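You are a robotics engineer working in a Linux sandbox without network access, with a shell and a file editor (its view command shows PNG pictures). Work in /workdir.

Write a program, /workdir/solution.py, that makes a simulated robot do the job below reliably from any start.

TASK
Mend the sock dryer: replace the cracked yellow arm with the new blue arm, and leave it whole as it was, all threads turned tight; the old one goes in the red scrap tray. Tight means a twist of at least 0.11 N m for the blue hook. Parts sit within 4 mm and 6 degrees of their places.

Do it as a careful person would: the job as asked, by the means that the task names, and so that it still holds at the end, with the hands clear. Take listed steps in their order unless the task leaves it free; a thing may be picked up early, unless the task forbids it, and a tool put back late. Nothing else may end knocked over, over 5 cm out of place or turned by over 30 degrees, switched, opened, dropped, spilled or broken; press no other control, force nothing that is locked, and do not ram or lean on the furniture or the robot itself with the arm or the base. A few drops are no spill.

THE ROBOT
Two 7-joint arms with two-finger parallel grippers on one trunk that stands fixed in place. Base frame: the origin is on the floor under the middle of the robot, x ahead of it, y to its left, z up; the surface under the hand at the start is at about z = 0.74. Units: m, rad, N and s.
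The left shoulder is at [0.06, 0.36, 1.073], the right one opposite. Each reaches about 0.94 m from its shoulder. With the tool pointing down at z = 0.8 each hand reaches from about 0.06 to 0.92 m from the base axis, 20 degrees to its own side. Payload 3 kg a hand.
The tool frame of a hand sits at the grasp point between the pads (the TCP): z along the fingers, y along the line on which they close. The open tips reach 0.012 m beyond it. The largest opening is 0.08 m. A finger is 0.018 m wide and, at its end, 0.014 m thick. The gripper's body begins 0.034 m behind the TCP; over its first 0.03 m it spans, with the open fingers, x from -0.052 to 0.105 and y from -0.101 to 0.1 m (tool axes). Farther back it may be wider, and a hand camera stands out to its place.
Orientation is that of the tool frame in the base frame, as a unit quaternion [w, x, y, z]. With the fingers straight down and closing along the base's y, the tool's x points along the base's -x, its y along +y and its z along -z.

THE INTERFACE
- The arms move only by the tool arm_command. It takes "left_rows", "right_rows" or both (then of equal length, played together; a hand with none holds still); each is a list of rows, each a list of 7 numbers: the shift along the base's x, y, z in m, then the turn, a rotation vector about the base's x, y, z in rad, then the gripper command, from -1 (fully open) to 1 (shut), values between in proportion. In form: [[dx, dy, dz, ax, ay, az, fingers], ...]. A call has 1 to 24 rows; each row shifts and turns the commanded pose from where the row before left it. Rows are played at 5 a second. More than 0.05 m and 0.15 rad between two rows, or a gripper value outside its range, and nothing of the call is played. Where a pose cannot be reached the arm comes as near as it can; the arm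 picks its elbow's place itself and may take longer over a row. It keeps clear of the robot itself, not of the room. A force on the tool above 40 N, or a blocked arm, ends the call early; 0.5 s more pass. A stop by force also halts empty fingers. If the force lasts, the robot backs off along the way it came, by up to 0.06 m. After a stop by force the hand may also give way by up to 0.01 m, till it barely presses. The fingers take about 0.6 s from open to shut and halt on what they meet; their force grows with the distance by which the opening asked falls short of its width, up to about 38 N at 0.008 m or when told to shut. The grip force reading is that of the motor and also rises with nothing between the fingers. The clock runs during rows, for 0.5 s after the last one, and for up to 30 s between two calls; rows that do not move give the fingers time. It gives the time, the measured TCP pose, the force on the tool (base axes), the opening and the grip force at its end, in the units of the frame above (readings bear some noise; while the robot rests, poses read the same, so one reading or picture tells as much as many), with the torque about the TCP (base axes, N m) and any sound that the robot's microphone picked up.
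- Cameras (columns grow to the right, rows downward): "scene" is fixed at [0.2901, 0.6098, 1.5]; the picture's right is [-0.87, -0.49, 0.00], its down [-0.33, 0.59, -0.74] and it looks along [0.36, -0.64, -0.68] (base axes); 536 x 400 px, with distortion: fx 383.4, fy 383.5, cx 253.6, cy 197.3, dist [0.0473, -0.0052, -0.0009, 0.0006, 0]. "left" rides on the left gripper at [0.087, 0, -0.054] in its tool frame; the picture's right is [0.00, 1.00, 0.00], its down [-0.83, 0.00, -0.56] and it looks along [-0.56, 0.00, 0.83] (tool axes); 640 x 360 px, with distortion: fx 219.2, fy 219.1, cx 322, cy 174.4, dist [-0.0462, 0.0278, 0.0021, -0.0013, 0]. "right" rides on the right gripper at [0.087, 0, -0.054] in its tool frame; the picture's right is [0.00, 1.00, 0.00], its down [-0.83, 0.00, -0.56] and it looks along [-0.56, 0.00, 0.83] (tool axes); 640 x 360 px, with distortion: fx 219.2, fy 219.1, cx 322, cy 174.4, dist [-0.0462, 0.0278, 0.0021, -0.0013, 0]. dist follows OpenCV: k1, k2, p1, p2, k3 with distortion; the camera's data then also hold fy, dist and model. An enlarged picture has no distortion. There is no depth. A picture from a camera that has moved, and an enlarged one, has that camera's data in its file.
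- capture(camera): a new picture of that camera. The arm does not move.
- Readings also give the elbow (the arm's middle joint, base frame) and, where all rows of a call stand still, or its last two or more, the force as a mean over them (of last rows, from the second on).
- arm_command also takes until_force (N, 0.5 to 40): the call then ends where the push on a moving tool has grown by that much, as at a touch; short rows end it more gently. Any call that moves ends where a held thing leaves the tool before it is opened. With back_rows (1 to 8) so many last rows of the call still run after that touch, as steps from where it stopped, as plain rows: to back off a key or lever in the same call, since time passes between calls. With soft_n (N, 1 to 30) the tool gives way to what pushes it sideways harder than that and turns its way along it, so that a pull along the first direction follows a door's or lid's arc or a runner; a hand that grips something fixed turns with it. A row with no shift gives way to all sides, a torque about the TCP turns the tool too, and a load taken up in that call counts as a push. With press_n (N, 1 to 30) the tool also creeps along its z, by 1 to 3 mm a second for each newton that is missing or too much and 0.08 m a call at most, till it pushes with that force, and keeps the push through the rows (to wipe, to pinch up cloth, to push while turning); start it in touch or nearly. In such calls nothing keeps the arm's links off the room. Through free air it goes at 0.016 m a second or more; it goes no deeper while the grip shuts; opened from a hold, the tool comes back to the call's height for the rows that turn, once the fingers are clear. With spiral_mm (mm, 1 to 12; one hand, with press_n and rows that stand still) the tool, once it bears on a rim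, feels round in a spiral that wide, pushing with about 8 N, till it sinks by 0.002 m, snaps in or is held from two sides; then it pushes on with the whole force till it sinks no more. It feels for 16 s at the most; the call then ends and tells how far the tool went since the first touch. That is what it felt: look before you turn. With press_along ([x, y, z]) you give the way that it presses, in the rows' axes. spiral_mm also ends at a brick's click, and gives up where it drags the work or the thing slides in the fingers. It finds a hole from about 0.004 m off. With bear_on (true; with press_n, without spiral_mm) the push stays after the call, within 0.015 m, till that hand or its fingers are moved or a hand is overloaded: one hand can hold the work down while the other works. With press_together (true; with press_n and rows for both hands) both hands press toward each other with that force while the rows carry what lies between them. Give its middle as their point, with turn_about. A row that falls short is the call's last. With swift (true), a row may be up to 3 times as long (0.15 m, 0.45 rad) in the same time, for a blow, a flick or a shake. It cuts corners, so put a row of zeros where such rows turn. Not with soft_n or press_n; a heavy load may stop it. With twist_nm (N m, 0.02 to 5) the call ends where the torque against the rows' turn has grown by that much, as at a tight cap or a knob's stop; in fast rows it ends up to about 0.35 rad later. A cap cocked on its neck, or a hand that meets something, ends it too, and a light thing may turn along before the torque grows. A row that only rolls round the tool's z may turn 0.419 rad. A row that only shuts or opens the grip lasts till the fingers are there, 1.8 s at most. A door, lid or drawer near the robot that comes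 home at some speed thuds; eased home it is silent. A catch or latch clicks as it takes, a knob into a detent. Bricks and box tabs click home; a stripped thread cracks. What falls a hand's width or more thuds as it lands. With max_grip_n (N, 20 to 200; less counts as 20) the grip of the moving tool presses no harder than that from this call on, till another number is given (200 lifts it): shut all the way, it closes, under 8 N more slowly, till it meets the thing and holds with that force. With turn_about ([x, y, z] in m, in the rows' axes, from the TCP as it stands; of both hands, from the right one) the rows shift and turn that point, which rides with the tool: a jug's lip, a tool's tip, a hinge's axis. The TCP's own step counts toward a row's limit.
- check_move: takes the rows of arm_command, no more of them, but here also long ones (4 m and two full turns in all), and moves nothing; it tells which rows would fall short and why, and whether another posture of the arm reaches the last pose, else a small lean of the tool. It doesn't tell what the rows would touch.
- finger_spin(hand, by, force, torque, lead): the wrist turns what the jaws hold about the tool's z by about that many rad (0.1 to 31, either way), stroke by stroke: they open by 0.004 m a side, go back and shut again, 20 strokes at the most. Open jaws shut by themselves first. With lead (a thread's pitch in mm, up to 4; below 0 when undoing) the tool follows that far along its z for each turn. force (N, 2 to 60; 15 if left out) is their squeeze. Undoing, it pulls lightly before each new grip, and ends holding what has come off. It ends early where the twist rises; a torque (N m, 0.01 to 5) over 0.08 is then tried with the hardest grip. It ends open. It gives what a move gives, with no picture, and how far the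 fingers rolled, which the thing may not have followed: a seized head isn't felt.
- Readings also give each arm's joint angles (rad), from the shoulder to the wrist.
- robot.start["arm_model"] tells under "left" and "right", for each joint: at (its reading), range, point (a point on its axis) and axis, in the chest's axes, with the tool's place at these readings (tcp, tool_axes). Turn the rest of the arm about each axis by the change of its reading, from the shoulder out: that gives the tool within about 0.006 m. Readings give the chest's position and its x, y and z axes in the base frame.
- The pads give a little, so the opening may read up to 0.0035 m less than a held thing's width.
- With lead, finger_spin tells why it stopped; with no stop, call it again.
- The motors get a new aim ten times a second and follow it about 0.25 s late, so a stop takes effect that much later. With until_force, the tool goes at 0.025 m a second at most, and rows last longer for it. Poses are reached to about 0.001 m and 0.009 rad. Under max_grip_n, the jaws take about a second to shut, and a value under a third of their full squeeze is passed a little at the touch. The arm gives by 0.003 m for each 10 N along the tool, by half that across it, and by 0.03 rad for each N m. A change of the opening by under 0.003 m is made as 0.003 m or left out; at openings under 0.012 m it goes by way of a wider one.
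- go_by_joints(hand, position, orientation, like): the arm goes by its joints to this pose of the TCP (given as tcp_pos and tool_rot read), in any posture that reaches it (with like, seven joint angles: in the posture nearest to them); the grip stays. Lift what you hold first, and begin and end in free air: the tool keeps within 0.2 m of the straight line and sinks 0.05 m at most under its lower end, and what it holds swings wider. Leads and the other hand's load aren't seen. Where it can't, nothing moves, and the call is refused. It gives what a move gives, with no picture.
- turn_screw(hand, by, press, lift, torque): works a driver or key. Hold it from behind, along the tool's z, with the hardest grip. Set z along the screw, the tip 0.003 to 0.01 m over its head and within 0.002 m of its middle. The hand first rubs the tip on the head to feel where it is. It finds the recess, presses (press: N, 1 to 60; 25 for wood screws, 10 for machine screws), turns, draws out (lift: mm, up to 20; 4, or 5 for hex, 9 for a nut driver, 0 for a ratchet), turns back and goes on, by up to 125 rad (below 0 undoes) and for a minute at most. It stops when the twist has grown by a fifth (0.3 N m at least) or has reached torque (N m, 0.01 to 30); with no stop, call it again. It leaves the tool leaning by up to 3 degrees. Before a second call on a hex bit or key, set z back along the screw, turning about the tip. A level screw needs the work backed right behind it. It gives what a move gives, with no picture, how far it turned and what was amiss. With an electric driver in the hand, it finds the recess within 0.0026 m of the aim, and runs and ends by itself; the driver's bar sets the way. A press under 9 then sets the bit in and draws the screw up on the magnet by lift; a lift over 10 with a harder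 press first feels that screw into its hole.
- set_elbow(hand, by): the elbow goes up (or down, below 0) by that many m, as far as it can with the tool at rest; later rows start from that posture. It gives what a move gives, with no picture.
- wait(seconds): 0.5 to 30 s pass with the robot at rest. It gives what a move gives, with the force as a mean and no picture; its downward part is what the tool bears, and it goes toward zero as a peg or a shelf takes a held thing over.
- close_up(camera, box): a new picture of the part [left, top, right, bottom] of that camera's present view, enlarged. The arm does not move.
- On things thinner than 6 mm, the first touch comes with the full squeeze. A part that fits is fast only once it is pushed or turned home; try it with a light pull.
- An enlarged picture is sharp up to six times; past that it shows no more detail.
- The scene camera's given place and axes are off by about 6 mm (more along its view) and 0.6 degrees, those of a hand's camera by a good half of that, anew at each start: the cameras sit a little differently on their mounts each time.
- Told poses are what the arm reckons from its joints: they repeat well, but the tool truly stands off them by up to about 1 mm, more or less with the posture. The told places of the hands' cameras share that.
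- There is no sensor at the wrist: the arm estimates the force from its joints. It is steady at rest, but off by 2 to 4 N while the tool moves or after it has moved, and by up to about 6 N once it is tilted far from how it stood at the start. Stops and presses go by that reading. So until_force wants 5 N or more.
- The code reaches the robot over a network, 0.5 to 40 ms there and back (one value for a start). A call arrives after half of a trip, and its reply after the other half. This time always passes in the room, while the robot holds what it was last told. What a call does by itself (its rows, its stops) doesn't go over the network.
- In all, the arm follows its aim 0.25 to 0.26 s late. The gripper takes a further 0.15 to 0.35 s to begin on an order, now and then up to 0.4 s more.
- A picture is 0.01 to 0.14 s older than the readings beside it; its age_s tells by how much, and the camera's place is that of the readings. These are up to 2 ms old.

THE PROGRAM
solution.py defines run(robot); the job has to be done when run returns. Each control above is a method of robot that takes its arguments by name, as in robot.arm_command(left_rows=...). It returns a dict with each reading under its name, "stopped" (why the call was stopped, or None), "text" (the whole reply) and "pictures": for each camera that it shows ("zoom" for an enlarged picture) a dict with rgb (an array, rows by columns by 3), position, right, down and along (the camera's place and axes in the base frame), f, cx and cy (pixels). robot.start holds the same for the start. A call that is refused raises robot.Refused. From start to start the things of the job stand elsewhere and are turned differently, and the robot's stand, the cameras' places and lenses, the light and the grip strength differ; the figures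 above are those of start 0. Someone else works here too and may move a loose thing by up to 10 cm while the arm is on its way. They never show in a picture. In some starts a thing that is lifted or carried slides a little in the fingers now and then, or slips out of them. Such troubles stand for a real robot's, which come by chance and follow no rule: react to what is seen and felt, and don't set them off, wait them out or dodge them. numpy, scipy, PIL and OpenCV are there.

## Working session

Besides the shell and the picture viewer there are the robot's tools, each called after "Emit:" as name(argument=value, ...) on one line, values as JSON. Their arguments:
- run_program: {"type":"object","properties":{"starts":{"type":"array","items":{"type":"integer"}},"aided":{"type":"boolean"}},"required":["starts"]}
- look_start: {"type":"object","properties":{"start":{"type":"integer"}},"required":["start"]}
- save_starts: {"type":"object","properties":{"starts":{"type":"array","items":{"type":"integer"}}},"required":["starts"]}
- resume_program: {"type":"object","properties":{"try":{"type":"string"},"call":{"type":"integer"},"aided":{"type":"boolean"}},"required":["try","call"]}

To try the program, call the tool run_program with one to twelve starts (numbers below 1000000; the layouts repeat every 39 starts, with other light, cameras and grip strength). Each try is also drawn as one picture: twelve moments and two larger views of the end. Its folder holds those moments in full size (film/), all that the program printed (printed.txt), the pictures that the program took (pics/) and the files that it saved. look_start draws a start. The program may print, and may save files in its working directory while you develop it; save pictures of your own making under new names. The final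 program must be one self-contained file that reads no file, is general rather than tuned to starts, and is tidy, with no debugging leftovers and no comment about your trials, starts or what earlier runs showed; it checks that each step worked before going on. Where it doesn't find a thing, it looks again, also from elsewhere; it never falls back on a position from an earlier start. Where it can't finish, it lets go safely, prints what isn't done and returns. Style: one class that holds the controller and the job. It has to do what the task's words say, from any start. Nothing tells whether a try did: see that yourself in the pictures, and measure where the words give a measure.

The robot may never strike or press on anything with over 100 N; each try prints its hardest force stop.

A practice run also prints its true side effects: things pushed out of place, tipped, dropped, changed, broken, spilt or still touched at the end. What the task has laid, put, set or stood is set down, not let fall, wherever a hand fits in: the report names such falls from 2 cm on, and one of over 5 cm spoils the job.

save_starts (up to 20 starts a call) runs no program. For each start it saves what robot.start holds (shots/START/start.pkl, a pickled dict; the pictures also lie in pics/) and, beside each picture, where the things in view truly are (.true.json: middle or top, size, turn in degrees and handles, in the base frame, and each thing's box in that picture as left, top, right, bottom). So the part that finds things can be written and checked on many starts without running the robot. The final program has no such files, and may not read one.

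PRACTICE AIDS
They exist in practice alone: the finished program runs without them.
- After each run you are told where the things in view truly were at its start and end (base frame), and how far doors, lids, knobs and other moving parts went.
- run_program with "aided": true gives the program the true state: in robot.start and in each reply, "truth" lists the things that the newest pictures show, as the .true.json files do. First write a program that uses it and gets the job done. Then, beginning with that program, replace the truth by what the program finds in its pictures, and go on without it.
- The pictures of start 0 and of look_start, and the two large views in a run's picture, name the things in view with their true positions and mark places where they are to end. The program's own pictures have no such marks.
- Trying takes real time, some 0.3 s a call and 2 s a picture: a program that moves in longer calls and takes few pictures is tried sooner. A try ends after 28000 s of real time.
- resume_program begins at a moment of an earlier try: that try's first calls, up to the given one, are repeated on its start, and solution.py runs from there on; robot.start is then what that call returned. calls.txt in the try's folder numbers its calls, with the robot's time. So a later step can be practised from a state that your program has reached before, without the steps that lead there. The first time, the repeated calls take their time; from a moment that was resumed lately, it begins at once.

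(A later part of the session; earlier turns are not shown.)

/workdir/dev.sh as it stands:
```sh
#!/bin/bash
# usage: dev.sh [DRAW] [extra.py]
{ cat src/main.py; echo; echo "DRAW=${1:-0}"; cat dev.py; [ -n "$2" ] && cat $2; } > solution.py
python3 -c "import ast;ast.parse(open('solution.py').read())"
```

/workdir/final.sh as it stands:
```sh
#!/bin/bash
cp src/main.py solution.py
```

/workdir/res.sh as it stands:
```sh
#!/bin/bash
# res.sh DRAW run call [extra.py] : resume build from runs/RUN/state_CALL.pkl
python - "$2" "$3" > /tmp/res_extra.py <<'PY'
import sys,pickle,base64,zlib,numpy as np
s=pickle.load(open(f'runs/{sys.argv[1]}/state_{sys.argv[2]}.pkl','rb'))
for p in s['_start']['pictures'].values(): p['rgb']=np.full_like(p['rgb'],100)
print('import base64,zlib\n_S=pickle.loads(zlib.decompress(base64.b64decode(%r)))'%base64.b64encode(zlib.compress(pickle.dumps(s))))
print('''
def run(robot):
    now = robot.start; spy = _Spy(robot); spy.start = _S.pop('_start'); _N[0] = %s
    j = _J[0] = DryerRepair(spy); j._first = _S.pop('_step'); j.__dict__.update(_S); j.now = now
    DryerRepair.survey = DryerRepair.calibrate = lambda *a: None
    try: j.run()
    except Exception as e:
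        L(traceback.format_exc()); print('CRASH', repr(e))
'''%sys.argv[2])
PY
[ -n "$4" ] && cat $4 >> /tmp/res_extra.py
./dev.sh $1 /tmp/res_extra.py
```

Emit:
run_program(starts=[202,221,219,206], aided=true)

```text
start 202: the program ran to its end; ended at 592 s after 405 calls; force stops 2, the hardest at 46 N; side effects: none; picture: runs/102_start202/film.png
truly, at the start (base frame, m): blue arm middle [0.68, -0.045, 0.785], turned -90.0 degrees; blue arm middle [0.762, 0.003, 0.785], turned -30.0 degrees; blue arm middle [0.762, 0.097, 0.785], turned 30.0 degrees; blue arm middle [0.68, 0.144, 0.785], turned 90.0 degrees; blue arm middle [0.673, -0.28, 0.797], turned 0.0 degrees; blue arm middle [0.598, 0.003, 0.785], turned -150.0 degrees; hub lid middle [0.68, 0.05, 0.83], turned -90.0 degrees; blue hook middle [0.68, 0.05, 0.882], turned -90.0 degrees; cracked yellow arm middle [0.598, 0.097, 0.785], turned 150.0 degrees; scrap tray top [0.68, 0.39, 0.744], turned -90.0 degrees; red scrap tray middle [0.68, 0.39, 0.755], turned -90.0 degrees
truly, at the end (base frame, m): blue arm middle [0.68, -0.045, 0.785], turned -90.0 degrees; blue arm middle [0.762, 0.003, 0.785], turned -30.0 degrees; blue arm middle [0.762, 0.097, 0.785], turned 30.0 degrees; blue arm middle [0.68, 0.144, 0.785], turned 90.0 degrees; blue arm middle [0.598, 0.097, 0.785], turned 150.0 degrees; blue arm middle [0.598, 0.003, 0.785], turned -150.0 degrees; hub lid middle [0.68, 0.049, 0.83], turned -95.0 degrees; blue hook middle [0.68, 0.05, 0.882], turned -88.0 degrees; cracked yellow arm middle [0.67, 0.359, 0.749], turned 176.0 degrees; scrap tray top [0.68, 0.39, 0.744], turned -90.0 degrees
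The hook bore a twist of 0.51 N m.
The arm is replaced and the old one is in the tray. The hook is tight, 2.2 degrees askew.
The dryer is mended.

start 221: the program ran to its end; ended at 591 s after 378 calls; force stops 0; side effects: none; picture: runs/102_start221/film.png
truly, at the start (base frame, m): blue arm middle [0.68, -0.145, 0.785], turned -90.0 degrees; blue arm middle [0.762, -0.097, 0.785], turned -30.0 degrees; blue arm middle [0.762, -0.003, 0.785], turned 30.0 degrees; blue arm middle [0.68, 0.044, 0.785], turned 90.0 degrees; blue arm middle [0.673, -0.38, 0.797], turned 0.0 degrees; blue arm middle [0.598, -0.097, 0.785], turned -150.0 degrees; hub lid middle [0.68, -0.05, 0.83], turned -90.0 degrees; blue hook middle [0.68, -0.05, 0.882], turned -90.0 degrees; cracked yellow arm middle [0.598, -0.003, 0.785], turned 150.0 degrees; scrap tray top [0.68, 0.29, 0.744], turned -90.0 degrees
truly, at the end (base frame, m): blue arm middle [0.68, -0.145, 0.785], turned -90.0 degrees; blue arm middle [0.762, -0.097, 0.785], turned -30.0 degrees; blue arm middle [0.762, -0.003, 0.785], turned 30.0 degrees; blue arm middle [0.68, 0.044, 0.785], turned 90.0 degrees; blue arm middle [0.598, -0.003, 0.785], turned 150.0 degrees; blue arm middle [0.598, -0.097, 0.785], turned -150.0 degrees; hub lid middle [0.681, -0.05, 0.83], turned -91.0 degrees; blue hook middle [0.68, -0.05, 0.882], turned -88.0 degrees; cracked yellow arm middle [0.674, 0.256, 0.749], turned 178.0 degrees; scrap tray top [0.68, 0.29, 0.744], turned -90.0 degrees
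The hook bore a twist of 0.33 N m.
The arm is replaced and the old one is in the tray. The hook is tight, 1.7 degrees askew.
The dryer is mended.

start 219: the program ran to its end; ended at 596 s after 391 calls; force stops 0; side effects: none; picture: runs/102_start219/film.png
truly, at the start (base frame, m): blue arm middle [0.68, -0.145, 0.785], turned -90.0 degrees; blue arm middle [0.762, -0.097, 0.785], turned -30.0 degrees; blue arm middle [0.762, -0.003, 0.785], turned 30.0 degrees; blue arm middle [0.68, 0.045, 0.785], turned 90.0 degrees; blue arm middle [0.673, -0.38, 0.797], turned 0.0 degrees; blue arm middle [0.598, -0.097, 0.785], turned -150.0 degrees; hub lid middle [0.68, -0.05, 0.83], turned -90.0 degrees; blue hook middle [0.68, -0.05, 0.882], turned -90.0 degrees; cracked yellow arm middle [0.598, -0.003, 0.785], turned 150.0 degrees; scrap tray top [0.68, 0.29, 0.744], turned -90.0 degrees; red scrap tray middle [0.68, 0.29, 0.755], turned -90.0 degrees
truly, at the end (base frame, m): blue arm middle [0.68, -0.145, 0.785], turned -90.0 degrees; blue arm middle [0.762, -0.097, 0.785], turned -30.0 degrees; blue arm middle [0.762, -0.003, 0.785], turned 30.0 degrees; blue arm middle [0.68, 0.045, 0.785], turned 90.0 degrees; blue arm middle [0.598, -0.003, 0.785], turned 150.0 degrees; blue arm middle [0.598, -0.097, 0.785], turned -150.0 degrees; hub lid middle [0.681, -0.05, 0.83], turned -91.0 degrees; blue hook middle [0.68, -0.05, 0.882], turned -88.0 degrees; cracked yellow arm middle [0.674, 0.259, 0.749], turned 179.0 degrees; scrap tray top [0.68, 0.29, 0.744], turned -90.0 degrees
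The hook bore a twist of 0.37 N m.
The arm is replaced and the old one is in the tray. The hook is tight, 1.6 degrees askew.
The dryer is mended.

start 206: the program ran to its end; ended at 606 s after 416 calls; force stops 0; side effects: none; picture: runs/102_start206/film.png
truly, at the start (base frame, m): blue arm middle [0.68, -0.145, 0.785], turned -90.0 degrees; blue arm middle [0.762, -0.097, 0.785], turned -30.0 degrees; blue arm middle [0.762, -0.003, 0.785], turned 30.0 degrees; blue arm middle [0.68, 0.044, 0.785], turned 90.0 degrees; blue arm middle [0.673, -0.38, 0.797], turned 0.0 degrees; blue arm middle [0.598, -0.097, 0.785], turned -150.0 degrees; hub lid middle [0.68, -0.05, 0.83], turned -90.0 degrees; blue hook middle [0.68, -0.05, 0.882], turned -90.0 degrees; cracked yellow arm middle [0.598, -0.003, 0.785], turned 150.0 degrees; scrap tray top [0.68, 0.29, 0.744], turned -90.0 degrees; red scrap tray middle [0.68, 0.29, 0.755], turned -90.0 degrees
truly, at the end (base frame, m): blue arm middle [0.68, -0.145, 0.785], turned -90.0 degrees; blue arm middle [0.762, -0.097, 0.785], turned -30.0 degrees; blue arm middle [0.762, -0.003, 0.785], turned 30.0 degrees; blue arm middle [0.68, 0.044, 0.785], turned 90.0 degrees; blue arm middle [0.598, -0.003, 0.785], turned 150.0 degrees; blue arm middle [0.598, -0.097, 0.785], turned -150.0 degrees; hub lid middle [0.68, -0.049, 0.83], turned -91.0 degrees; blue hook middle [0.68, -0.05, 0.882], turned -92.0 degrees; cracked yellow arm middle [0.673, 0.255, 0.749], turned 177.0 degrees; scrap tray top [0.68, 0.29, 0.744], turned -90.0 degrees
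The hook bore a twist of 0.49 N m.
The arm is replaced and the old one is in the tray. The hook is tight, 1.2 degrees askew.
The dryer is mended.
```

```bash
cd /workdir && ./final.sh; for d in runs/102_*; do echo $d; grep -E "SPIN|STOP|! " $d/log.txt | sed 's/  */ /g' | cut -c1-210; done
```

```text
runs/102_start202
 48.1 #44 STOP stopped in row 3 (left hand): the force on the tool passed its limit at 46 N (the readings
 189.5 #123 STOP stopped in row 12 (left hand): the force on the tool changed by as much as was asked; the 
 192.4 #124 STOP stopped in row 3 (left hand): the force on the tool changed by as much as was asked; the c
 216.7 #144 SPIN before close_on true (-90.0, [0.68, 0.05, 0.83]) believed [679.3 49.4 819.2 | 150.0 -0.0 -0.0] tool [679.7 49.1 838.3 | -75.0 -0.1 -0.1] 0.054
 219.7 #146 SPIN after close_on true (-90.0, [0.68, 0.05, 0.83]) believed [679.6 49.7 819.0 | 150.0 -0.1 0.1] tool [679.8 49.1 838.3 | -75.0 -0.1 -0.1] 0.0314
 233.1 #154 STOP stopped in row 12 (left hand): the force on the tool changed by as much as was asked; the 
 236.0 #155 STOP stopped in row 3 (left hand): the force on the tool changed by as much as was asked; the c
 237.1 #155 SPIN before let_go true (-90.0, [0.526, 0.229, 0.749]) believed [525.5 228.9 739.8 | 150.0 0.0 0.1] tool [526.0 228.6 757.2 | -75.0 -0.3 -0.0] 0.0314
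 240.1 #157 SPIN after let_go true (-89.0, [0.526, 0.229, 0.749]) believed [525.5 228.9 739.8 | 150.0 0.0 0.1] tool [525.4 228.3 807.1 | -75.0 -0.3 -0.0] 0.0474
 275.7 #185 STOP stopped in row 12 (left hand): the force on the tool changed by as much as was asked; the 
 278.6 #186 STOP stopped in row 3 (left hand): the force on the tool changed by as much as was asked; the c
 281.4 #188 STOP stopped in row 20 (left hand): the force on the tool changed by as much as was asked; the 
 333.4 #224 STOP stopped in row 17 (right hand): the force on the tool changed by as much as was asked; the
 366.8 #247 SPIN before close_on true (-89.0, [0.526, 0.229, 0.749]) believed [525.4 229.3 738.2 | 150.0 -0.2 0.1] tool [527.2 227.0 757.4 | -52.7 0.8 -0.2] 0.054
 369.7 #249 SPIN after close_on true (-89.0, [0.526, 0.229, 0.749]) believed [526.4 228.0 738.1 | 149.8 -0.6 -0.2] tool [526.5 227.9 757.3 | -52.7 0.8 0.0] 0.0301
 383.6 #262 SPIN before let_down true (-89.0, [0.68, 0.049, 0.872]) believed [679.4 49.1 861.8 | 150.3 -0.0 0.1] tool [680.7 47.6 879.6 | -52.2 0.7 -0.1] 0.0301
 383.6 #263 STOP stopped in row 14 (left hand): the force on the tool changed by as much as was asked; the 
 387.1 #264 STOP stopped in row 2 (left hand): the force on the tool changed by as much as was asked; the c
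 388.3 #264 SPIN after let_down true (-89.0, [0.68, 0.049, 0.83]) believed [679.9 49.0 820.7 | 150.3 -0.0 0.1] tool [681.2 47.5 838.5 | -52.2 0.7 -0.1] 0.0301
 388.3 #264 SPIN before let_go true (-89.0, [0.68, 0.049, 0.83]) believed [679.9 49.0 820.7 | 150.3 -0.0 0.1] tool [681.2 47.5 838.5 | -52.2 0.7 -0.1] 0.0301
 391.3 #266 SPIN after let_go true (-89.0, [0.68, 0.049, 0.83]) believed [679.9 49.0 820.7 | 150.3 -0.0 0.1] tool [681.5 47.3 888.0 | -52.2 0.7 -0.1] 0.0461
 415.9 #289 STOP stopped in row 1 (right hand): the force on the tool passed its limit at 40 N (the reading
 437.8 #303 SPIN before screw_on true (-89.0, [0.68, 0.049, 0.83]) believed [679.4 49.7 819.0 | 150.3 0.0 0.0] tool [330.0 359.8 1067.5 | -0.1 -0.0 -0.1] 0.0461
 549.1 #353 STOP stopped in row 18 (right hand): the torque grew by the amount asked; the commanded pose is
 579.8 #384 SPIN after screw_on true (-95.0, [0.68, 0.049, 0.83]) believed [679.4 49.7 819.0 | 150.3 0.0 0.0] tool [330.2 359.9 1067.5 | -0.1 -0.0 -0.2] 0.0461
runs/102_start206
 188.7 #118 STOP stopped in row 12 (right hand): the force on the tool changed by as much as was asked; the
 191.7 #119 STOP stopped in row 2 (right hand): the force on the tool changed by as much as was asked; the 
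 215.8 #139 SPIN before close_on true (-90.0, [0.68, -0.05, 0.83]) believed [680.3 -49.6 821.0 | 150.0 -0.0 0.0] tool [680.4 -49.4 841.0 | 82.6 -0.0 -0.3] 0.0539
 218.7 #141 SPIN after close_on true (-90.0, [0.68, -0.05, 0.83]) believed [680.5 -49.8 820.9 | 150.1 -0.2 0.1] tool [680.6 -49.5 841.0 | 82.6 -0.2 0.2] 0.0306
 232.1 #149 STOP stopped in row 12 (right hand): the force on the tool changed by as much as was asked; the
 235.1 #150 STOP stopped in row 2 (right hand): the force on the tool changed by as much as was asked; the 
 236.0 #150 SPIN before let_go true (-120.0, [0.527, 0.129, 0.749]) believed [527.2 129.1 739.8 | 120.0 0.0 -0.1] tool [527.6 129.2 759.8 | 52.5 -0.3 0.0] 0.0306
 238.8 #152 SPIN after let_go true (-120.0, [0.527, 0.129, 0.749]) believed [527.2 129.1 739.8 | 120.0 0.0 -0.1] tool [527.6 128.4 809.6 | 52.5 -0.3 0.0] 0.0466
 277.2 #182 STOP stopped in row 12 (left hand): the force on the tool changed by as much as was asked; the 
 280.2 #183 STOP stopped in row 2 (left hand): the force on the tool changed by as much as was asked; the c
 282.7 #185 STOP stopped in row 21 (left hand): the force on the tool changed by as much as was asked; the 
 336.1 #223 STOP stopped in row 9 (right hand): the force on the tool changed by as much as was asked; the 
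 367.6 #246 SPIN before close_on true (-120.0, [0.527, 0.129, 0.749]) believed [527.7 129.5 740.1 | 120.0 0.1 0.3] tool [329.7 -360.0 1069.6 | 0.2 -0.0 0.1] 0.0259
 370.7 #248 SPIN after close_on true (-120.0, [0.528, 0.129, 0.749]) believed [528.2 126.8 738.6 | 120.0 -0.6 0.1] tool [528.3 126.8 757.7 | -60.0 0.7 -0.1] 0.031
 384.9 #263 SPIN before let_down true (-90.0, [0.681, -0.052, 0.871]) believed [680.6 -52.3 862.3 | 149.9 -0.3 0.2] tool [682.1 -53.0 880.0 | -30.1 0.7 -0.3] 0.031
 384.9 #264 STOP stopped in row 6 (left hand): the force on the tool changed by as much as was asked; the c
 386.7 #265 STOP stopped in row 3 (left hand): the force on the tool changed by as much as was asked; the c
 387.9 #266 STOP stopped in row 6 (left hand): it sank and bears again, or is held from two sides; the comm
 392.9 #266 SPIN after let_down true (-90.0, [0.68, -0.051, 0.83]) believed [679.5 -51.4 821.1 | 149.9 -0.2 0.0] tool [681.0 -52.2 838.8 | -30.1 0.7 -0.2] 0.031
 392.9 #266 SPIN before let_go true (-90.0, [0.68, -0.051, 0.83]) believed [679.5 -51.4 821.1 | 149.9 -0.2 0.0] tool [681.0 -52.2 838.8 | -30.1 0.7 -0.2] 0.031
 395.9 #268 SPIN after let_go true (-90.0, [0.68, -0.051, 0.83]) believed [679.5 -51.4 821.1 | 149.9 -0.2 0.0] tool [329.7 -360.0 1069.6 | 0.2 -0.0 0.1] 0.0259
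 438.7 #304 STOP stopped in row 8 (right hand): the force on the tool changed by as much as was asked; the 
 440.9 #305 STOP stopped in row 1 (right hand): the force on the tool changed by as much as was asked; the 
 449.3 #309 SPIN before screw_on true (-90.0, [0.68, -0.051, 0.83]) believed [680.3 -49.8 820.9 | 149.9 0.0 0.0] tool [669.8 -46.0 918.4 | -19.6 -0.2 0.2] 0.0078
 561.9 #358 STOP stopped in row 7 (right hand): the torque grew by the amount asked; the commanded pose is 
 577.0 #374 STOP stopped in row 9 (right hand): the torque grew by the amount asked; the commanded pose is 
 598.6 #397 SPIN after screw_on true (-91.0, [0.68, -0.049, 0.83]) believed [680.3 -49.8 820.9 | 149.9 0.0 0.0] tool [678.3 -60.7 963.9 | 85.5 -0.1 -0.6] 0.0298
runs/102_start219
 190.7 #117 STOP stopped in row 12 (right hand): the force on the tool changed by as much as was asked; the
 193.7 #118 STOP stopped in row 3 (right hand): the force on the tool changed by as much as was asked; the 
 218.6 #138 SPIN before close_on true (-90.0, [0.68, -0.05, 0.83]) believed [680.3 -50.1 820.1 | 150.0 0.0 0.0] tool [680.3 -50.9 839.3 | 82.5 0.2 -0.2] 0.0539
 221.7 #140 SPIN after close_on true (-90.0, [0.68, -0.05, 0.83]) believed [680.5 -50.3 820.0 | 150.0 0.2 -0.1] tool [680.4 -50.9 839.4 | 82.5 0.2 -0.2] 0.0307
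 235.0 #148 STOP stopped in row 13 (right hand): the force on the tool changed by as much as was asked; the
 238.1 #149 STOP stopped in row 3 (right hand): the force on the tool changed by as much as was asked; the 
 239.2 #149 SPIN before let_go true (-120.0, [0.533, 0.126, 0.749]) believed [533.3 125.8 740.1 | 120.0 -0.1 -0.2] tool [533.2 125.5 758.2 | 52.5 -0.2 -0.1] 0.0307
 242.3 #151 SPIN after let_go true (-120.0, [0.533, 0.126, 0.749]) believed [533.3 125.8 740.1 | 120.0 -0.1 -0.2] tool [533.0 125.0 807.9 | 52.5 -0.2 -0.1] 0.0467
 281.4 #181 STOP stopped in row 13 (left hand): the force on the tool changed by as much as was asked; the 
 284.5 #182 STOP stopped in row 4 (left hand): the force on the tool changed by as much as was asked; the c
 287.3 #184 STOP stopped in row 21 (left hand): the force on the tool changed by as much as was asked; the 
 339.7 #219 STOP stopped in row 13 (right hand): the force on the tool changed by as much as was asked; the
 370.5 #238 SPIN before close_on true (-120.0, [0.533, 0.126, 0.749]) believed [533.3 125.9 739.2 | 120.0 -0.1 0.2] tool [330.1 -359.9 1069.2 | 0.2 0.0 0.0] 0.0261
 373.6 #240 SPIN after close_on true (-120.0, [0.532, 0.126, 0.749]) believed [532.0 123.7 738.6 | 119.9 -0.7 0.0] tool [532.2 123.2 758.9 | -82.6 0.7 -0.3] 0.0299
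 384.2 #248 SPIN before let_down true (-90.0, [0.68, -0.05, 0.872]) believed [680.3 -50.7 863.2 | 149.7 -0.0 0.3] tool [681.7 -52.5 882.4 | -52.8 0.4 -0.5] 0.0299
 384.2 #249 STOP stopped in row 14 (left hand): the force on the tool changed by as much as was asked; the 
 387.7 #250 STOP stopped in row 1 (left hand): the force on the tool changed by as much as was asked; the c
 388.8 #250 SPIN after let_down true (-90.0, [0.68, -0.05, 0.83]) believed [680.1 -50.7 820.9 | 149.8 -0.0 0.3] tool [681.5 -52.5 840.1 | -52.7 0.4 -0.5] 0.0299
 388.8 #250 SPIN before let_go true (-90.0, [0.68, -0.05, 0.83]) believed [680.1 -50.7 820.9 | 149.8 -0.0 0.3] tool [681.5 -52.5 840.1 | -52.7 0.4 -0.5] 0.0299
 391.9 #252 SPIN after let_go true (-90.0, [0.68, -0.05, 0.83]) believed [680.1 -50.7 820.9 | 149.8 -0.0 0.3] tool [330.2 -360.1 1069.0 | 0.2 0.0 0.0] 0.0261
 434.4 #289 STOP stopped in row 8 (right hand): the force on the tool changed by as much as was asked; the 
 436.5 #290 STOP stopped in row 2 (right hand): the force on the tool changed by as much as was asked; the 
 445.0 #294 SPIN before screw_on true (-90.0, [0.68, -0.05, 0.83]) believed [680.6 -50.3 820.0 | 149.8 0.0 0.0] tool [670.6 -47.3 917.4 | -19.3 1.8 -2.6] 0.0081
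 557.4 #343 STOP stopped in row 18 (right hand): the torque grew by the amount asked; the commanded pose is
 587.8 #372 SPIN after screw_on true (-91.0, [0.681, -0.05, 0.83]) believed [680.6 -50.3 820.0 | 149.8 0.0 0.0] tool [678.0 -61.9 963.3 | 80.5 -0.8 -0.4] 0.0302
runs/102_start221
 187.5 #113 STOP stopped in row 12 (right hand): the force on the tool changed by as much as was asked; the
 190.5 #114 STOP stopped in row 2 (right hand): the force on the tool changed by as much as was asked; the 
 212.4 #130 SPIN before close_on true (-90.0, [0.68, -0.05, 0.83]) believed [679.9 -50.7 821.2 | 150.0 -0.0 0.0] tool [679.9 -49.7 841.2 | 82.7 0.0 0.2] 0.054
 215.6 #132 SPIN after close_on true (-90.0, [0.68, -0.05, 0.83]) believed [679.7 -49.8 821.1 | 150.2 -0.1 0.1] tool [679.8 -49.7 841.3 | 82.7 0.0 0.2] 0.0308
 229.1 #140 STOP stopped in row 12 (right hand): the force on the tool changed by as much as was asked; the
 232.1 #141 STOP stopped in row 2 (right hand): the force on the tool changed by as much as was asked; the 
 233.1 #141 SPIN before let_go true (-120.0, [0.525, 0.13, 0.749]) believed [524.8 130.1 739.9 | 120.0 0.0 0.2] tool [525.0 130.0 759.9 | 52.5 0.3 0.2] 0.0308
 236.2 #143 SPIN after let_go true (-120.0, [0.525, 0.13, 0.749]) believed [524.8 130.1 739.9 | 120.0 0.0 0.2] tool [524.9 129.7 809.8 | 52.5 0.3 0.2] 0.0467
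 274.8 #172 STOP stopped in row 13 (left hand): the force on the tool changed by as much as was asked; the 
 277.9 #173 STOP stopped in row 2 (left hand): the force on the tool changed by as much as was asked; the c
 280.5 #175 STOP stopped in row 21 (left hand): the force on the tool changed by as much as was asked; the 
 329.7 #206 STOP stopped in row 10 (right hand): the force on the tool changed by as much as was asked; the
 333.3 #208 STOP stopped in row 13 (right hand): the force on the tool changed by as much as was asked; the
 362.1 #228 SPIN before close_on true (-120.0, [0.525, 0.13, 0.749]) believed [525.5 130.4 740.6 | 120.0 0.1 0.6] tool [330.0 -359.9 1070.1 | -0.0 0.1 -0.2] 0.0258
 365.0 #230 SPIN after close_on true (-121.0, [0.525, 0.13, 0.749]) believed [525.5 129.8 740.9 | 119.8 -0.1 0.3] tool [525.7 129.7 759.7 | -60.2 0.3 -0.3] 0.0312
 377.4 #242 SPIN before let_down true (-91.0, [0.681, -0.051, 0.871]) believed [680.9 -50.6 862.7 | 149.7 0.0 -0.1] tool [681.2 -50.8 882.3 | -30.3 0.2 -0.1] 0.0312
 377.4 #243 STOP stopped in row 14 (left hand): the force on the tool changed by as much as was asked; the 
 380.9 #244 STOP stopped in row 2 (left hand): the force on the tool changed by as much as was asked; the c
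 382.0 #244 SPIN after let_down true (-91.0, [0.681, -0.051, 0.83]) believed [680.6 -50.6 821.5 | 149.7 0.0 -0.1] tool [680.9 -50.8 841.1 | -30.3 0.2 -0.1] 0.0312
 382.0 #244 SPIN before let_go true (-91.0, [0.681, -0.051, 0.83]) believed [680.6 -50.6 821.5 | 149.7 0.0 -0.1] tool [680.9 -50.8 841.1 | -30.3 0.2 -0.1] 0.0312
 385.1 #246 SPIN after let_go true (-91.0, [0.681, -0.051, 0.83]) believed [680.6 -50.6 821.5 | 149.7 0.0 -0.1] tool [330.1 -359.9 1070.0 | -0.0 0.1 -0.2] 0.0258
 425.4 #278 STOP stopped in row 8 (right hand): the force on the tool changed by as much as was asked; the 
 427.6 #279 STOP stopped in row 1 (right hand): the force on the tool changed by as much as was asked; the 
 435.9 #283 SPIN before screw_on true (-91.0, [0.681, -0.051, 0.83]) believed [680.0 -49.8 821.1 | 149.7 0.0 0.0] tool [670.3 -46.4 919.3 | -19.1 0.3 -0.1] 0.0076
 553.8 #332 STOP stopped in row 18 (right hand): the torque grew by the amount asked; the commanded pose is
 583.0 #359 SPIN after screw_on true (-91.0, [0.681, -0.05, 0.83]) believed [680.0 -49.8 821.1 | 149.7 0.0 0.0] tool [677.3 -61.5 965.3 | 80.7 0.0 -0.7] 0.03
```

```bash
cd /workdir && sed -n 1669,1795p src/main.py; sed -n 239,292p src/main.py;  sed -n 360,390p src/main.py; ls runs/102_start202/*.pkl; grep -A90 "SPIN before screw_on" runs/102_start202/log.txt | sed 's/  */ /g' | cut -c1-200
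```

```text
    # ------------------------------------------------------------------ the thread

    def on_stud(self, hand, pose):
        """Whether the lid or the hook, at this pose, is on the hub's stud."""
        place = (inv(self.dryer[hand]) @ pose)[:3, 3]
        return norm(place[:2]) < 0.006 and -0.008 < place[2] < 0.03 and tilt(pose) < 0.3

    def turn_hook(self, hand, angle, rate, **options):
        """Turn the held hook about the stud, rising or sinking with its thread."""
        axis, start = frame(self.dryer[hand][:3, 3]), self.tool(hand)
        turns = np.linspace(0, angle, int(np.ceil(abs(angle) / rate)) + 1)[1:]
        stopped = self.follow(hand, [axis @ frame((0, 0, self.PITCH * turn / (2 * np.pi)), (0, 0, turn))
                                     @ inv(axis) @ start for turn in turns], **options)
        self.undone += self.roll(hand, self.tool(hand)) - self.roll(hand, start)
        self.check_grip(hand)
        return stopped

    def stroke(self, hand, way):
        """The size of the next stroke in this direction: up to a quarter turn past the wrist's middle."""
        return min(np.pi, np.pi / 2 - way * self.roll(hand, self.tool(hand)))

    def regrip(self, hand, swing):
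        """Open wide, swing the hand by this angle and grip the hook on the stud again."""
        self.forget(hand)
        self.set_opening(hand, 0.08)
        lift = self.LID_HEIGHT + self.PITCH * max(self.undone, 0) / (2 * np.pi)
        hook = self.pose["hook"] = frame(apply(self.dryer[hand], (0, 0, lift)), (0, 0, heading(self.pose["hook"])))
        to_axis = np.r_[hook[:2, 3] - self.tool(hand)[:2, 3], 0, 0, 0, 0]
        if self.play(hand, [to_axis, np.zeros(6)] + [np.array([0, 0, 0, 0, 0, swing / 8])] * 8):
            raise RuntimeError("the fingers touched the hook")
        grip = min(self.top_grips("hook"), key=lambda grip: norm((hook @ grip[0] - self.tool(hand))[:3, :3]))
        self.move(hand, hook @ grip[0])
        if not self.close_on(hand, "hook", hook, grip):
            raise RuntimeError("the fingers missed the hook")

    def is_fast(self, hand):
        """Try the held hook with a light pull."""
        before = self.tool(hand)[2, 3]
        self.play(hand, [np.array([0, 0, 0.0015, 0, 0, 0])] * 2)
        self.check_grip(hand)
        if self.tool(hand)[2, 3] - before > 0.0011:
            return False
        self.play(hand, [np.array([0, 0, -0.0015, 0, 0, 0])] * 2)
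        return True

    def unscrew(self, hand):
        """Turn the held hook until it comes off."""
        self.tight = False
        for _ in range(30):
            if self.stroke(hand, 1) > 0.2 and self.turn_hook(hand, self.stroke(hand, 1), 0.14):
                self.let_go(hand)
                raise RuntimeError("the hook could not be turned")
            if not self.is_fast(hand):
                self.draw_out(hand, 0.02)
                self.thread = max(self.thread, self.undone)
                return
            self.regrip(hand, -np.pi)
        raise LookupError("the hook does not come off")

    def start_thread(self, hand):
        """Press the hook lightly on the stud and turn it until the thread holds it."""
        self.undone = self.thread - np.pi / 2
        if self.stroke(hand, -1) < 1.2:
            self.regrip(hand, np.pi)
        self.play(hand, [np.zeros(6)] * 5, press_n=4)
        self.turn_hook(hand, -self.stroke(hand, -1), 0.14, press_n=4)
        if not self.is_fast(hand):
            self.draw_out(hand, 0.02)
            raise RuntimeError("the hook's thread did not take")

    def twist(self, hand, readings):
        """The torque about the vertical that the resting hand bears, as a mean of so many readings."""
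        total = 0.0
        for _ in range(readings):
            self.play(hand, [np.zeros(6)])
            total += self.now[hand + "_moment"][2]
        return total / readings

    def is_pried(self, hand, by=0.0015):
        """Whether the hook levers the jaws apart, which takes about twice the twist that is asked for."""
        return self.opening(hand) > self.width[hand] + by

    def skew(self, hand):
        """How far the hook would still have to be turned down to face as it did at first."""
        return heading(inv(self.dryer[hand] @ self.hook_seat) @ self.everything()["hook"])

    def tighten(self, hand):
        """Creep on until the hook is tight and, if that takes little more, faces as it did; False if it is loose."""
        twists = []
        for step in range(20):
            twists.append(self.twist(hand, 1))
            twist, pried = np.mean(twists[-3:]), self.is_pried(hand)
            lag = (self.opening(hand) - self.width[hand]) / 0.011    # of the hook behind the jaws that it pries
            enough = 0.3 if -0.3 < self.skew(hand) + lag < -0.06 else 0.5
            if pried or twist > 0.8 or (step > 1 and twist > enough and not 0.0 < self.skew(hand) < 0.5):
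                twist = self.twist(hand, 4)
                self.forget(hand)
                self.set_opening(hand, 0.03)
                twist -= self.twist(hand, 4)
                self.tight = twist > (0.11 if pried else 0.25)
                print(f"The hook bore a twist of {twist:.2f} N m.")
                self.move(hand, withdrawn(self.tool(hand), 0.05), 0.02)
                return True
            if step >= 7 and np.mean(twists[-5:]) < 0.2 and not self.is_pried(hand, 0.0003):
                break
            self.turn_hook(hand, -0.035, 0.02)
        return False

    def screw_on(self, hand):
        """Turn the held hook down its thread until it is tight, and let it go."""
        for _ in range(40):
            if self.stroke(hand, -1) < 0.2:
                self.regrip(hand, np.pi)
            swift = min(self.undone - 1.2 * np.pi, self.stroke(hand, -1))
            if swift > 0.1:
                stopped = self.turn_hook(hand, -swift, 0.14, twist_nm=0.5)
            else:
                stopped = self.turn_hook(hand, -self.stroke(hand, -1), 0.07, twist_nm=0.3)
            if (stopped or self.is_pried(hand) or self.now[hand + "_moment"][2] > 0.45) and self.tighten(hand):
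                return
            if self.undone < -4 * np.pi:
                break
        self.let_go(hand)
        raise RuntimeError("the hook does not come tight")

    # ------------------------------------------------------------------ the job

    def play(self, hand, steps, **options):
        """Play rows of (shift, turn) with the present grip; returns why they stopped, if they did."""
        rows = [[*map(float, step), self.jaws[hand]] for step in steps]
        for first in range(0, len(rows), 24):
            self.now = self.robot.arm_command(**{hand + "_rows": rows[first:first + 24]}, **options)
            if self.now["stopped"]:
                break
        return self.now["stopped"]

    def follow(self, hand, poses, **options):
        poses = [self.tool(hand)] + list(poses)
        return self.play(hand, [np.r_[b[:3, 3] - a[:3, 3], rotvec(b @ inv(a))]
                                for a, b in zip(poses, poses[1:])], **options)

    def line(self, hand, start, goal, step):
        """Poses on a straight line that turn the wrist the way its range allows."""
        ends = [pose @ self.DOWN for pose in (start, goal)]
        yaws = [heading(end) for end in ends]
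        leans = [rotvec(frame(turn=(0, 0, -yaw)) @ end) for yaw, end in zip(yaws, ends)]
        turn = wrap(yaws[1] - yaws[0])
        if abs(turn) > 0.3:
            turn += 2 * np.pi * round((self.roll(hand, goal) - self.roll(hand, start) - turn) / (2 * np.pi))
        shift = goal[:3, 3] - start[:3, 3]
        rows = max(norm(shift) / step, (abs(turn) + norm(leans[1] - leans[0])) / 0.13)
        pace = np.ones(max(1, int(np.ceil(rows))))
        if rows > 2:
            pace = np.r_[0.5, pace, 0.5]
        return [frame(start[:3, 3] + t * shift, (0, 0, yaws[0] + t * turn))
                @ frame(turn=leans[0] + t * (leans[1] - leans[0])) @ self.DOWN
                for t in np.cumsum(pace) / pace.sum()]

    def go(self, hand, goal, step=0.04, **options):
        return self.follow(hand, self.line(hand, self.tool(hand), goal, step), **options)

    def move(self, hand, goal, step=0.04, tolerance=0.006):
        """Move through free air; anything that stops the arm is a fault."""
        for _ in range(3):
            self.go(hand, goal, step)
            self.check_move(hand)
            if norm(self.tool(hand)[:3, 3] - goal[:3, 3]) < tolerance:
                return
        raise RuntimeError(f"the {hand} hand cannot reach {goal[:3, 3].round(3)}")

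    def settle(self, hand, goal, point=(0, 0, 0)):
        """Move, then correct until the given point of the tool is right to a fraction of a mm."""
        self.move(hand, goal)
        for _ in range(5):
            tool = self.tool(hand)
            turn = rotvec(goal @ inv(tool))
            miss = apply(goal, point) - apply(tool, point)
            if norm(miss) < 0.0004 and norm(turn) < 0.01:
                break
            self.play(hand, [0.6 * np.r_[goal[:3, 3] - tool[:3, 3], turn] if norm(turn) >= 0.01
                             else 0.6 * np.r_[miss, 0, 0, 0]])
    def feel(self, hand, goal, force=8, step=0.004):
        """Go slowly toward the goal until something bears; returns the distance left."""
        left = np.inf
        for _ in range(3):
            stopped = self.go(hand, goal, step, until_force=force)
            self.check_grip(hand)
            before, left = left, norm(self.tool(hand)[:3, 3] - goal[:3, 3])
            if not stopped or before - left < 0.0007:
                break
        return left

    def set_opening(self, hand, width):
        self.jaws[hand] = float(np.clip(1 - width / 0.04, -1, 1))
        self.play(hand, [np.zeros(6)] * 3)

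    def check_grip(self, hand):
        """Raise an error if the thing that the hand should hold has left it."""
        gone = "left the tool" in (self.now["stopped"] or "")
        if hand in self.held and (gone or self.opening(hand) < 0.5 * self.width[hand]):
            name = self.forget(hand)
            self.lost.add(name)
            raise RuntimeError(f"the {name} slipped out of the {hand} hand")

    def check_move(self, hand):
        self.check_grip(hand)
        if self.now["stopped"]:
            raise RuntimeError(f"the {hand} arm was stopped: {self.now['stopped']}")

    def holder(self, name):
        return next((hand for hand in self.held if self.held[hand][0] == name), None)

runs/102_start202/state_132.pkl
runs/102_start202/state_160.pkl
runs/102_start202/state_196.pkl
runs/102_start202/state_234.pkl
runs/102_start202/state_26.pkl
runs/102_start202/state_270.pkl
 437.8 #303 SPIN before screw_on true (-89.0, [0.68, 0.049, 0.83]) believed [679.4 49.7 819.0 | 150.3 0.0 0.0] tool [330.0 359.8 1067.5 | -0.1 -0.0 -0.1] 0.0461
 437.8 #303 > screw_on(right)
 446.3 #308 closed 0.0077
 446.3 #308 < regrip(right, 3.1416) = None tcp [668.8 52.5 918.2 | 167.5 -0.2 -0.1] F[0.3, 0.1, 0.8] M[-0.2, 0.17, 0.01] op 0.0077
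 451.4 #309 < turn_hook(right, -3.1130, 0.1400) = None tcp [691.3 47.7 917.7 | -11.3 -0.1 0.0] F[-2.6, -1.3, 0.2] M[-0.25, 0.01, 0.05] op 0.0076
 459.6 #314 closed 0.0079
 459.6 #314 < regrip(right, 3.1416) = None tcp [690.6 47.7 917.8 | 168.5 -0.1 -0.2] F[1.2, 0.6, 0.2] M[-0.15, 0.31, 0.2] op 0.0079
 464.7 #315 < turn_hook(right, -3.1416, 0.1400) = None tcp [669.3 52.5 917.3 | -12.1 -0.2 -0.4] F[-2.7, -4.7, 1.1] M[0.09, 0.01, -0.09] op 0.0079
 473.7 #320 closed 0.0076
 473.7 #320 < regrip(right, 3.1416) = None tcp [668.7 52.5 917.5 | 167.4 -0.1 -0.5] F[0.3, 1.7, 0.3] M[-0.09, 0.05, 0.01] op 0.0076
 478.8 #321 < turn_hook(right, -3.1109, 0.1400) = None tcp [691.5 47.7 916.9 | -10.8 -0.0 -0.3] F[-1.6, 2.0, 1.7] M[-0.28, 0.02, 0.01] op 0.0075
 487.2 #326 closed 0.0078
 487.2 #326 < regrip(right, 3.1416) = None tcp [689.6 48.3 916.9 | 168.5 0.1 -0.1] F[-3.1, -2.7, 1.4] M[0.0, -0.02, -0.03] op 0.0078
 493.5 #327 < turn_hook(right, -3.1416, 0.1400) = None tcp [670.2 52.1 916.2 | -11.7 0.1 -0.4] F[-4.8, -4.3, 2.4] M[0.08, 0.12, -0.05] op 0.0078
 502.6 #332 closed 0.0077
 502.6 #332 < regrip(right, 3.1416) = None tcp [668.7 52.6 915.6 | 168.1 -0.3 -0.2] F[1.2, 3.1, 0.1] M[-0.15, 0.26, 0.1] op 0.0077
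 507.8 #333 < turn_hook(right, -3.1230, 0.1400) = None tcp [691.2 47.6 914.8 | -11.4 0.0 0.0] F[-1.5, 3.3, 0.1] M[-0.14, 0.1, -0.17] op 0.0077
 516.9 #338 closed 0.0078
 516.9 #338 < regrip(right, 3.1416) = None tcp [690.9 47.9 915.3 | 168.5 0.2 -0.0] F[-1.8, -3.4, 0.6] M[0.04, -0.02, 0.04] op 0.0078
 522.0 #339 < turn_hook(right, -3.1416, 0.1400) = None tcp [668.8 52.3 914.8 | -11.9 -0.1 -0.3] F[-1.1, -4.2, -0.1] M[0.02, 0.08, 0.13] op 0.0078
 531.0 #344 closed 0.0076
 531.0 #344 < regrip(right, 3.1416) = None tcp [669.3 52.5 915.0 | 167.9 0.2 0.4] F[0.5, -0.1, 0.2] M[-0.11, 0.06, 0.05] op 0.0076
 532.5 #345 < turn_hook(right, -0.6893, 0.1400) = None tcp [673.3 58.7 914.8 | 128.0 0.2 0.3] F[-1.5, -0.9, 0.2] M[-0.1, -0.08, 0.16] op 0.0076
 540.6 #347 < turn_hook(right, -2.4212, 0.0700) = None tcp [690.7 47.7 914.2 | -10.3 0.2 0.4] F[2.9, 1.7, 1.0] M[-0.3, 0.23, 0.01] op 0.0076
 549.1 #352 closed 0.0079
 549.1 #352 < regrip(right, 3.1416) = None tcp [690.9 47.9 913.7 | 169.6 0.1 -0.2] F[0.3, 0.0, -0.4] M[-0.22, 0.28, 0.08] op 0.0079
 549.1 #353 STOP stopped in row 18 (right hand): the torque grew by the amount asked; the commanded pose is
 553.6 #353 < turn_hook(right, -3.1416, 0.0700) = stopped in row 18 (right hand): the torque grew by the amount asked; the commanded pose is now the measured one tcp [682.5 39.2 913.6 | 102.8 0.2 -0.3
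 553.6 #353 > tighten(right)
 554.3 #354 < twist(right, 1) = -0.1200 tcp [682.5 39.2 913.6 | 102.9 0.2 -0.3] F[-0.6, 0.6, 0.4] M[-0.38, 0.21, -0.12] op 0.0079
 555.2 #355 < turn_hook(right, -0.0350, 0.0200) = None tcp [682.3 39.2 913.6 | 101.4 0.2 -0.5] F[-1.4, -1.0, 0.2] M[-0.23, 0.09, 0.16] op 0.0079
 555.9 #356 < twist(right, 1) = 0.0700 tcp [682.3 39.2 913.6 | 101.4 0.2 -0.5] F[-1.6, -0.7, 0.2] M[-0.33, 0.04, 0.07] op 0.0079
 556.8 #357 < turn_hook(right, -0.0350, 0.0200) = None tcp [682.1 39.1 913.7 | 99.8 0.1 -0.6] F[0.0, -1.9, 0.7] M[-0.02, 0.09, 0.34] op 0.0079
 557.5 #358 < twist(right, 1) = 0.2500 tcp [682.1 39.1 913.7 | 99.7 0.1 -0.6] F[0.0, -1.4, 0.7] M[-0.3, 0.01, 0.25] op 0.0079
 558.5 #359 < turn_hook(right, -0.0350, 0.0200) = None tcp [681.7 38.8 913.7 | 97.5 0.1 -0.6] F[1.4, -2.5, -0.2] M[-0.05, 0.16, 0.2] op 0.0079
 559.2 #360 < twist(right, 1) = 0.1400 tcp [681.7 38.8 913.7 | 97.5 0.2 -0.6] F[1.9, -2.2, -0.2] M[-0.15, 0.15, 0.14] op 0.0079
 560.1 #361 < turn_hook(right, -0.0350, 0.0200) = None tcp [681.4 38.8 913.7 | 95.6 0.0 -0.8] F[1.8, -1.7, -0.1] M[-0.18, -0.05, 0.5] op 0.0079
 560.8 #362 < twist(right, 1) = 0.3200 tcp [681.3 38.8 913.7 | 95.5 0.0 -0.8] F[2.9, -1.2, -0.6] M[-0.41, -0.08, 0.32] op 0.0079
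 561.7 #363 < turn_hook(right, -0.0350, 0.0200) = None tcp [681.1 39.1 913.7 | 93.7 -0.1 -0.9] F[3.6, -2.7, 0.5] M[0.09, 0.07, 0.49] op 0.008
 562.4 #364 < twist(right, 1) = 0.2900 tcp [681.0 39.1 913.7 | 93.6 -0.1 -0.9] F[3.2, -2.6, 0.6] M[-0.12, 0.04, 0.29] op 0.008
 563.3 #365 < turn_hook(right, -0.0350, 0.0200) = None tcp [680.8 39.1 913.7 | 91.9 0.1 -0.6] F[1.0, -3.2, -0.4] M[0.04, 0.03, 0.53] op 0.0081
 564.0 #366 < twist(right, 1) = 0.5100 tcp [680.8 39.1 913.8 | 91.9 0.1 -0.6] F[0.9, -3.2, -0.4] M[0.04, 0.02, 0.51] op 0.0081
 565.0 #367 < turn_hook(right, -0.0350, 0.0200) = None tcp [680.7 39.1 914.0 | 89.8 -0.2 -0.5] F[1.6, -2.3, 0.0] M[-0.06, 0.03, 0.49] op 0.0084
 565.7 #368 < twist(right, 1) = 0.4600 tcp [680.7 39.1 914.1 | 89.8 -0.2 -0.5] F[1.5, -2.3, 0.5] M[-0.06, 0.03, 0.46] op 0.0084
 566.6 #369 < turn_hook(right, -0.0350, 0.0200) = None tcp [680.5 39.1 914.6 | 87.9 -0.0 -0.8] F[4.1, -0.8, 1.3] M[-0.05, 0.05, 0.54] op 0.0085
 567.3 #370 < twist(right, 1) = 0.4900 tcp [680.5 39.1 914.6 | 87.8 -0.0 -0.8] F[4.0, -0.8, 1.5] M[-0.05, 0.05, 0.49] op 0.0085
 568.2 #371 < turn_hook(right, -0.0350, 0.0200) = None tcp [680.5 39.1 915.0 | 85.9 0.1 -0.8] F[3.6, -2.0, 1.0] M[0.13, 0.01, 0.51] op 0.0088
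 569.0 #372 < twist(right, 1) = 0.4900 tcp [680.5 39.1 915.0 | 85.9 0.1 -0.8] F[3.5, -2.1, 1.1] M[0.12, 0.01, 0.49] op 0.0088
 569.9 #373 < turn_hook(right, -0.0350, 0.0200) = None tcp [680.3 39.1 915.1 | 83.8 0.0 -0.7] F[6.4, -1.3, 0.8] M[-0.04, -0.01, 0.64] op 0.009
 570.6 #374 < twist(right, 1) = 0.5900 tcp [680.3 39.1 915.1 | 83.8 0.0 -0.7] F[6.3, -1.4, 0.8] M[-0.06, 0.01, 0.59] op 0.009
 573.5 #378 < twist(right, 4) = 0.6150 tcp [680.3 39.1 915.1 | 83.8 0.2 -0.7] F[6.3, -1.0, 0.5] M[-0.15, -0.07, 0.65] op 0.009
 578.2 #383 < twist(right, 4) = 0.1100 tcp [680.4 38.9 914.9 | 83.8 -0.1 -0.6] F[0.9, 0.9, 0.1] M[-0.35, 0.22, 0.11] op 0.0297
 579.8 #384 < tighten = True 
 579.8 #384 SPIN after screw_on true (-95.0, [0.68, 0.049, 0.83]) believed [679.4 49.7 819.0 | 150.3 0.0 0.0] tool [330.2 359.9 1067.5 | -0.1 -0.0 -0.2] 0.0461
 579.8 #384 > locate(left, hook)
 586.8 #388 TRUTH hub lid [0.68, 0.049, 0.83] -95.0 0
 586.8 #388 TRUTH blue hook [0.68, 0.05, 0.882] -88.0 0
 586.8 #388 < glance() = ([678.3 50.8 840.0 | 93.1 0.1 -0.6], 0.9839) 
 588.8 #390 < examine() = ([679.3 50.1 838.6 | 92.0 -0.1 0.0], 0.9606) 
 588.8 #391 < examine() = ([679.1 50.0 839.0 | -88.0 0.1 0.2], 0.7795) 
 588.8 #392 < examine() = ([679.4 50.1 838.2 | 92.0 -0.1 0.2], 0.9646) 
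 588.8 #392 < is_fitted() = True 
 588.8 #392 > withdraw()
 591.8 #393 cpu 9.28268008
```

```bash
cd /workdir && cat > /tmp/spin2.py <<'E'

def _spin(j, tag, hand):
    for cam in ('scene', hand):
        r = j.robot._r.capture(camera=cam)
        tr = r['truth'] if isinstance(r['truth'], list) else r['truth']['things']
        t = [(t['name'][-4:], t['yaw'], t['centre'], t.get('tilt')) for t in tr if t['name'] in ('hub lid', 'blue hook')]
        if len(t) == 2: break
    L('SPIN', tag, t, 'undone %.1f' % j.undone)
def _around(name):
    f = getattr(DryerRepair, name)
    def g(self, *a, **k):
        try: return f(self, *a, **k)
        finally: _spin(self, 'after ' + name, a[0])
    setattr(DryerRepair, name, g)
for n in ('turn_hook', 'regrip', 'let_down', 'tighten'): _around(n)
E
grep -n capture runs/102_start202/calls.txt | sed -n 1,200p | tail -30; grep -n "#27[01] " runs/102_start202/log.txt | head; awk '$0 ~ /39[0-9]\./' runs/102_start202/calls.txt | cut -c1-100
```

```text
118:118 186.9 s capture
120:120 187.3 s capture
129:129 200.4 s capture
134:134 205.0 s capture
145:145 216.7 s capture
148:148 219.7 s capture
153:153 229.2 s capture
158:158 237.1 s capture
161:161 240.1 s capture
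164:164 244.5 s capture
166:166 246.3 s capture
168:168 248.5 s capture
186:186 273.5 s capture
196:196 290.6 s capture
198:198 291.5 s capture
200:200 293.8 s capture
203:203 299.0 s capture
237:237 352.6 s capture
240:240 354.6 s capture
252:252 366.8 s capture
255:255 369.7 s capture
269:269 383.6 s capture
272:272 388.3 s capture
273:273 388.3 s capture
276:276 391.3 s capture
279:279 394.0 s capture
282:282 395.9 s capture
314:314 437.8 s capture
396:396 579.8 s capture
400:400 586.8 s capture
220: 394.0 #270  < examine() = ([679.0 49.8 820.8 | 150.3 -0.2 -0.1], 0.9255) 
221: 394.0 #270  < is_fitted() = True 
222: 394.0 #270  > locate(left, hook)
275 391.3 s arm_command
276 391.3 s capture
277 392.2 s arm_command
278 394.0 s arm_command
279 394.0 s capture
280 394.0 s close_up
281 395.9 s go_by_joints
282 395.9 s capture
283 398.6 s arm_command
284 398.6 s close_up
285 398.6 s close_up
```

```bash
cd /workdir && ./res.sh 0 102_start202 270 /tmp/spin2.py
```

```text
(no output)
```

Emit:
resume_program(try="102_start202", call=280, aided=true)

```text
start 202: the program ran to its end; ended at 601 s after 168 calls; force stops 1, the hardest at 46 N; side effects: none; picture: runs/103_start202/film.png
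truly, at the start (base frame, m): blue arm middle [0.68, -0.045, 0.785], turned -90.0 degrees; blue arm middle [0.762, 0.003, 0.785], turned -30.0 degrees; blue arm middle [0.762, 0.097, 0.785], turned 30.0 degrees; blue arm middle [0.68, 0.144, 0.785], turned 90.0 degrees; blue arm middle [0.673, -0.28, 0.797], turned 0.0 degrees; blue arm middle [0.598, 0.003, 0.785], turned -150.0 degrees; hub lid middle [0.68, 0.05, 0.83], turned -90.0 degrees; blue hook middle [0.68, 0.05, 0.882], turned -90.0 degrees; cracked yellow arm middle [0.598, 0.097, 0.785], turned 150.0 degrees; scrap tray top [0.68, 0.39, 0.744], turned -90.0 degrees; red scrap tray middle [0.68, 0.39, 0.755], turned -90.0 degrees
truly, at the end (base frame, m): blue arm middle [0.68, -0.045, 0.785], turned -90.0 degrees; blue arm middle [0.762, 0.003, 0.785], turned -30.0 degrees; blue arm middle [0.762, 0.097, 0.785], turned 30.0 degrees; blue arm middle [0.68, 0.144, 0.785], turned 90.0 degrees; blue arm middle [0.598, 0.098, 0.785], turned 150.0 degrees; blue arm middle [0.598, 0.003, 0.785], turned -150.0 degrees; hub lid middle [0.68, 0.049, 0.83], turned -89.0 degrees; blue hook middle [0.68, 0.05, 0.882], turned -87.0 degrees; cracked yellow arm middle [0.67, 0.359, 0.749], turned 176.0 degrees; scrap tray top [0.68, 0.39, 0.744], turned -90.0 degrees
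The hook bore a twist of 0.41 N m.
The arm is replaced and the old one is in the tray. The hook is tight, 3.0 degrees askew.
The dryer is mended.
```

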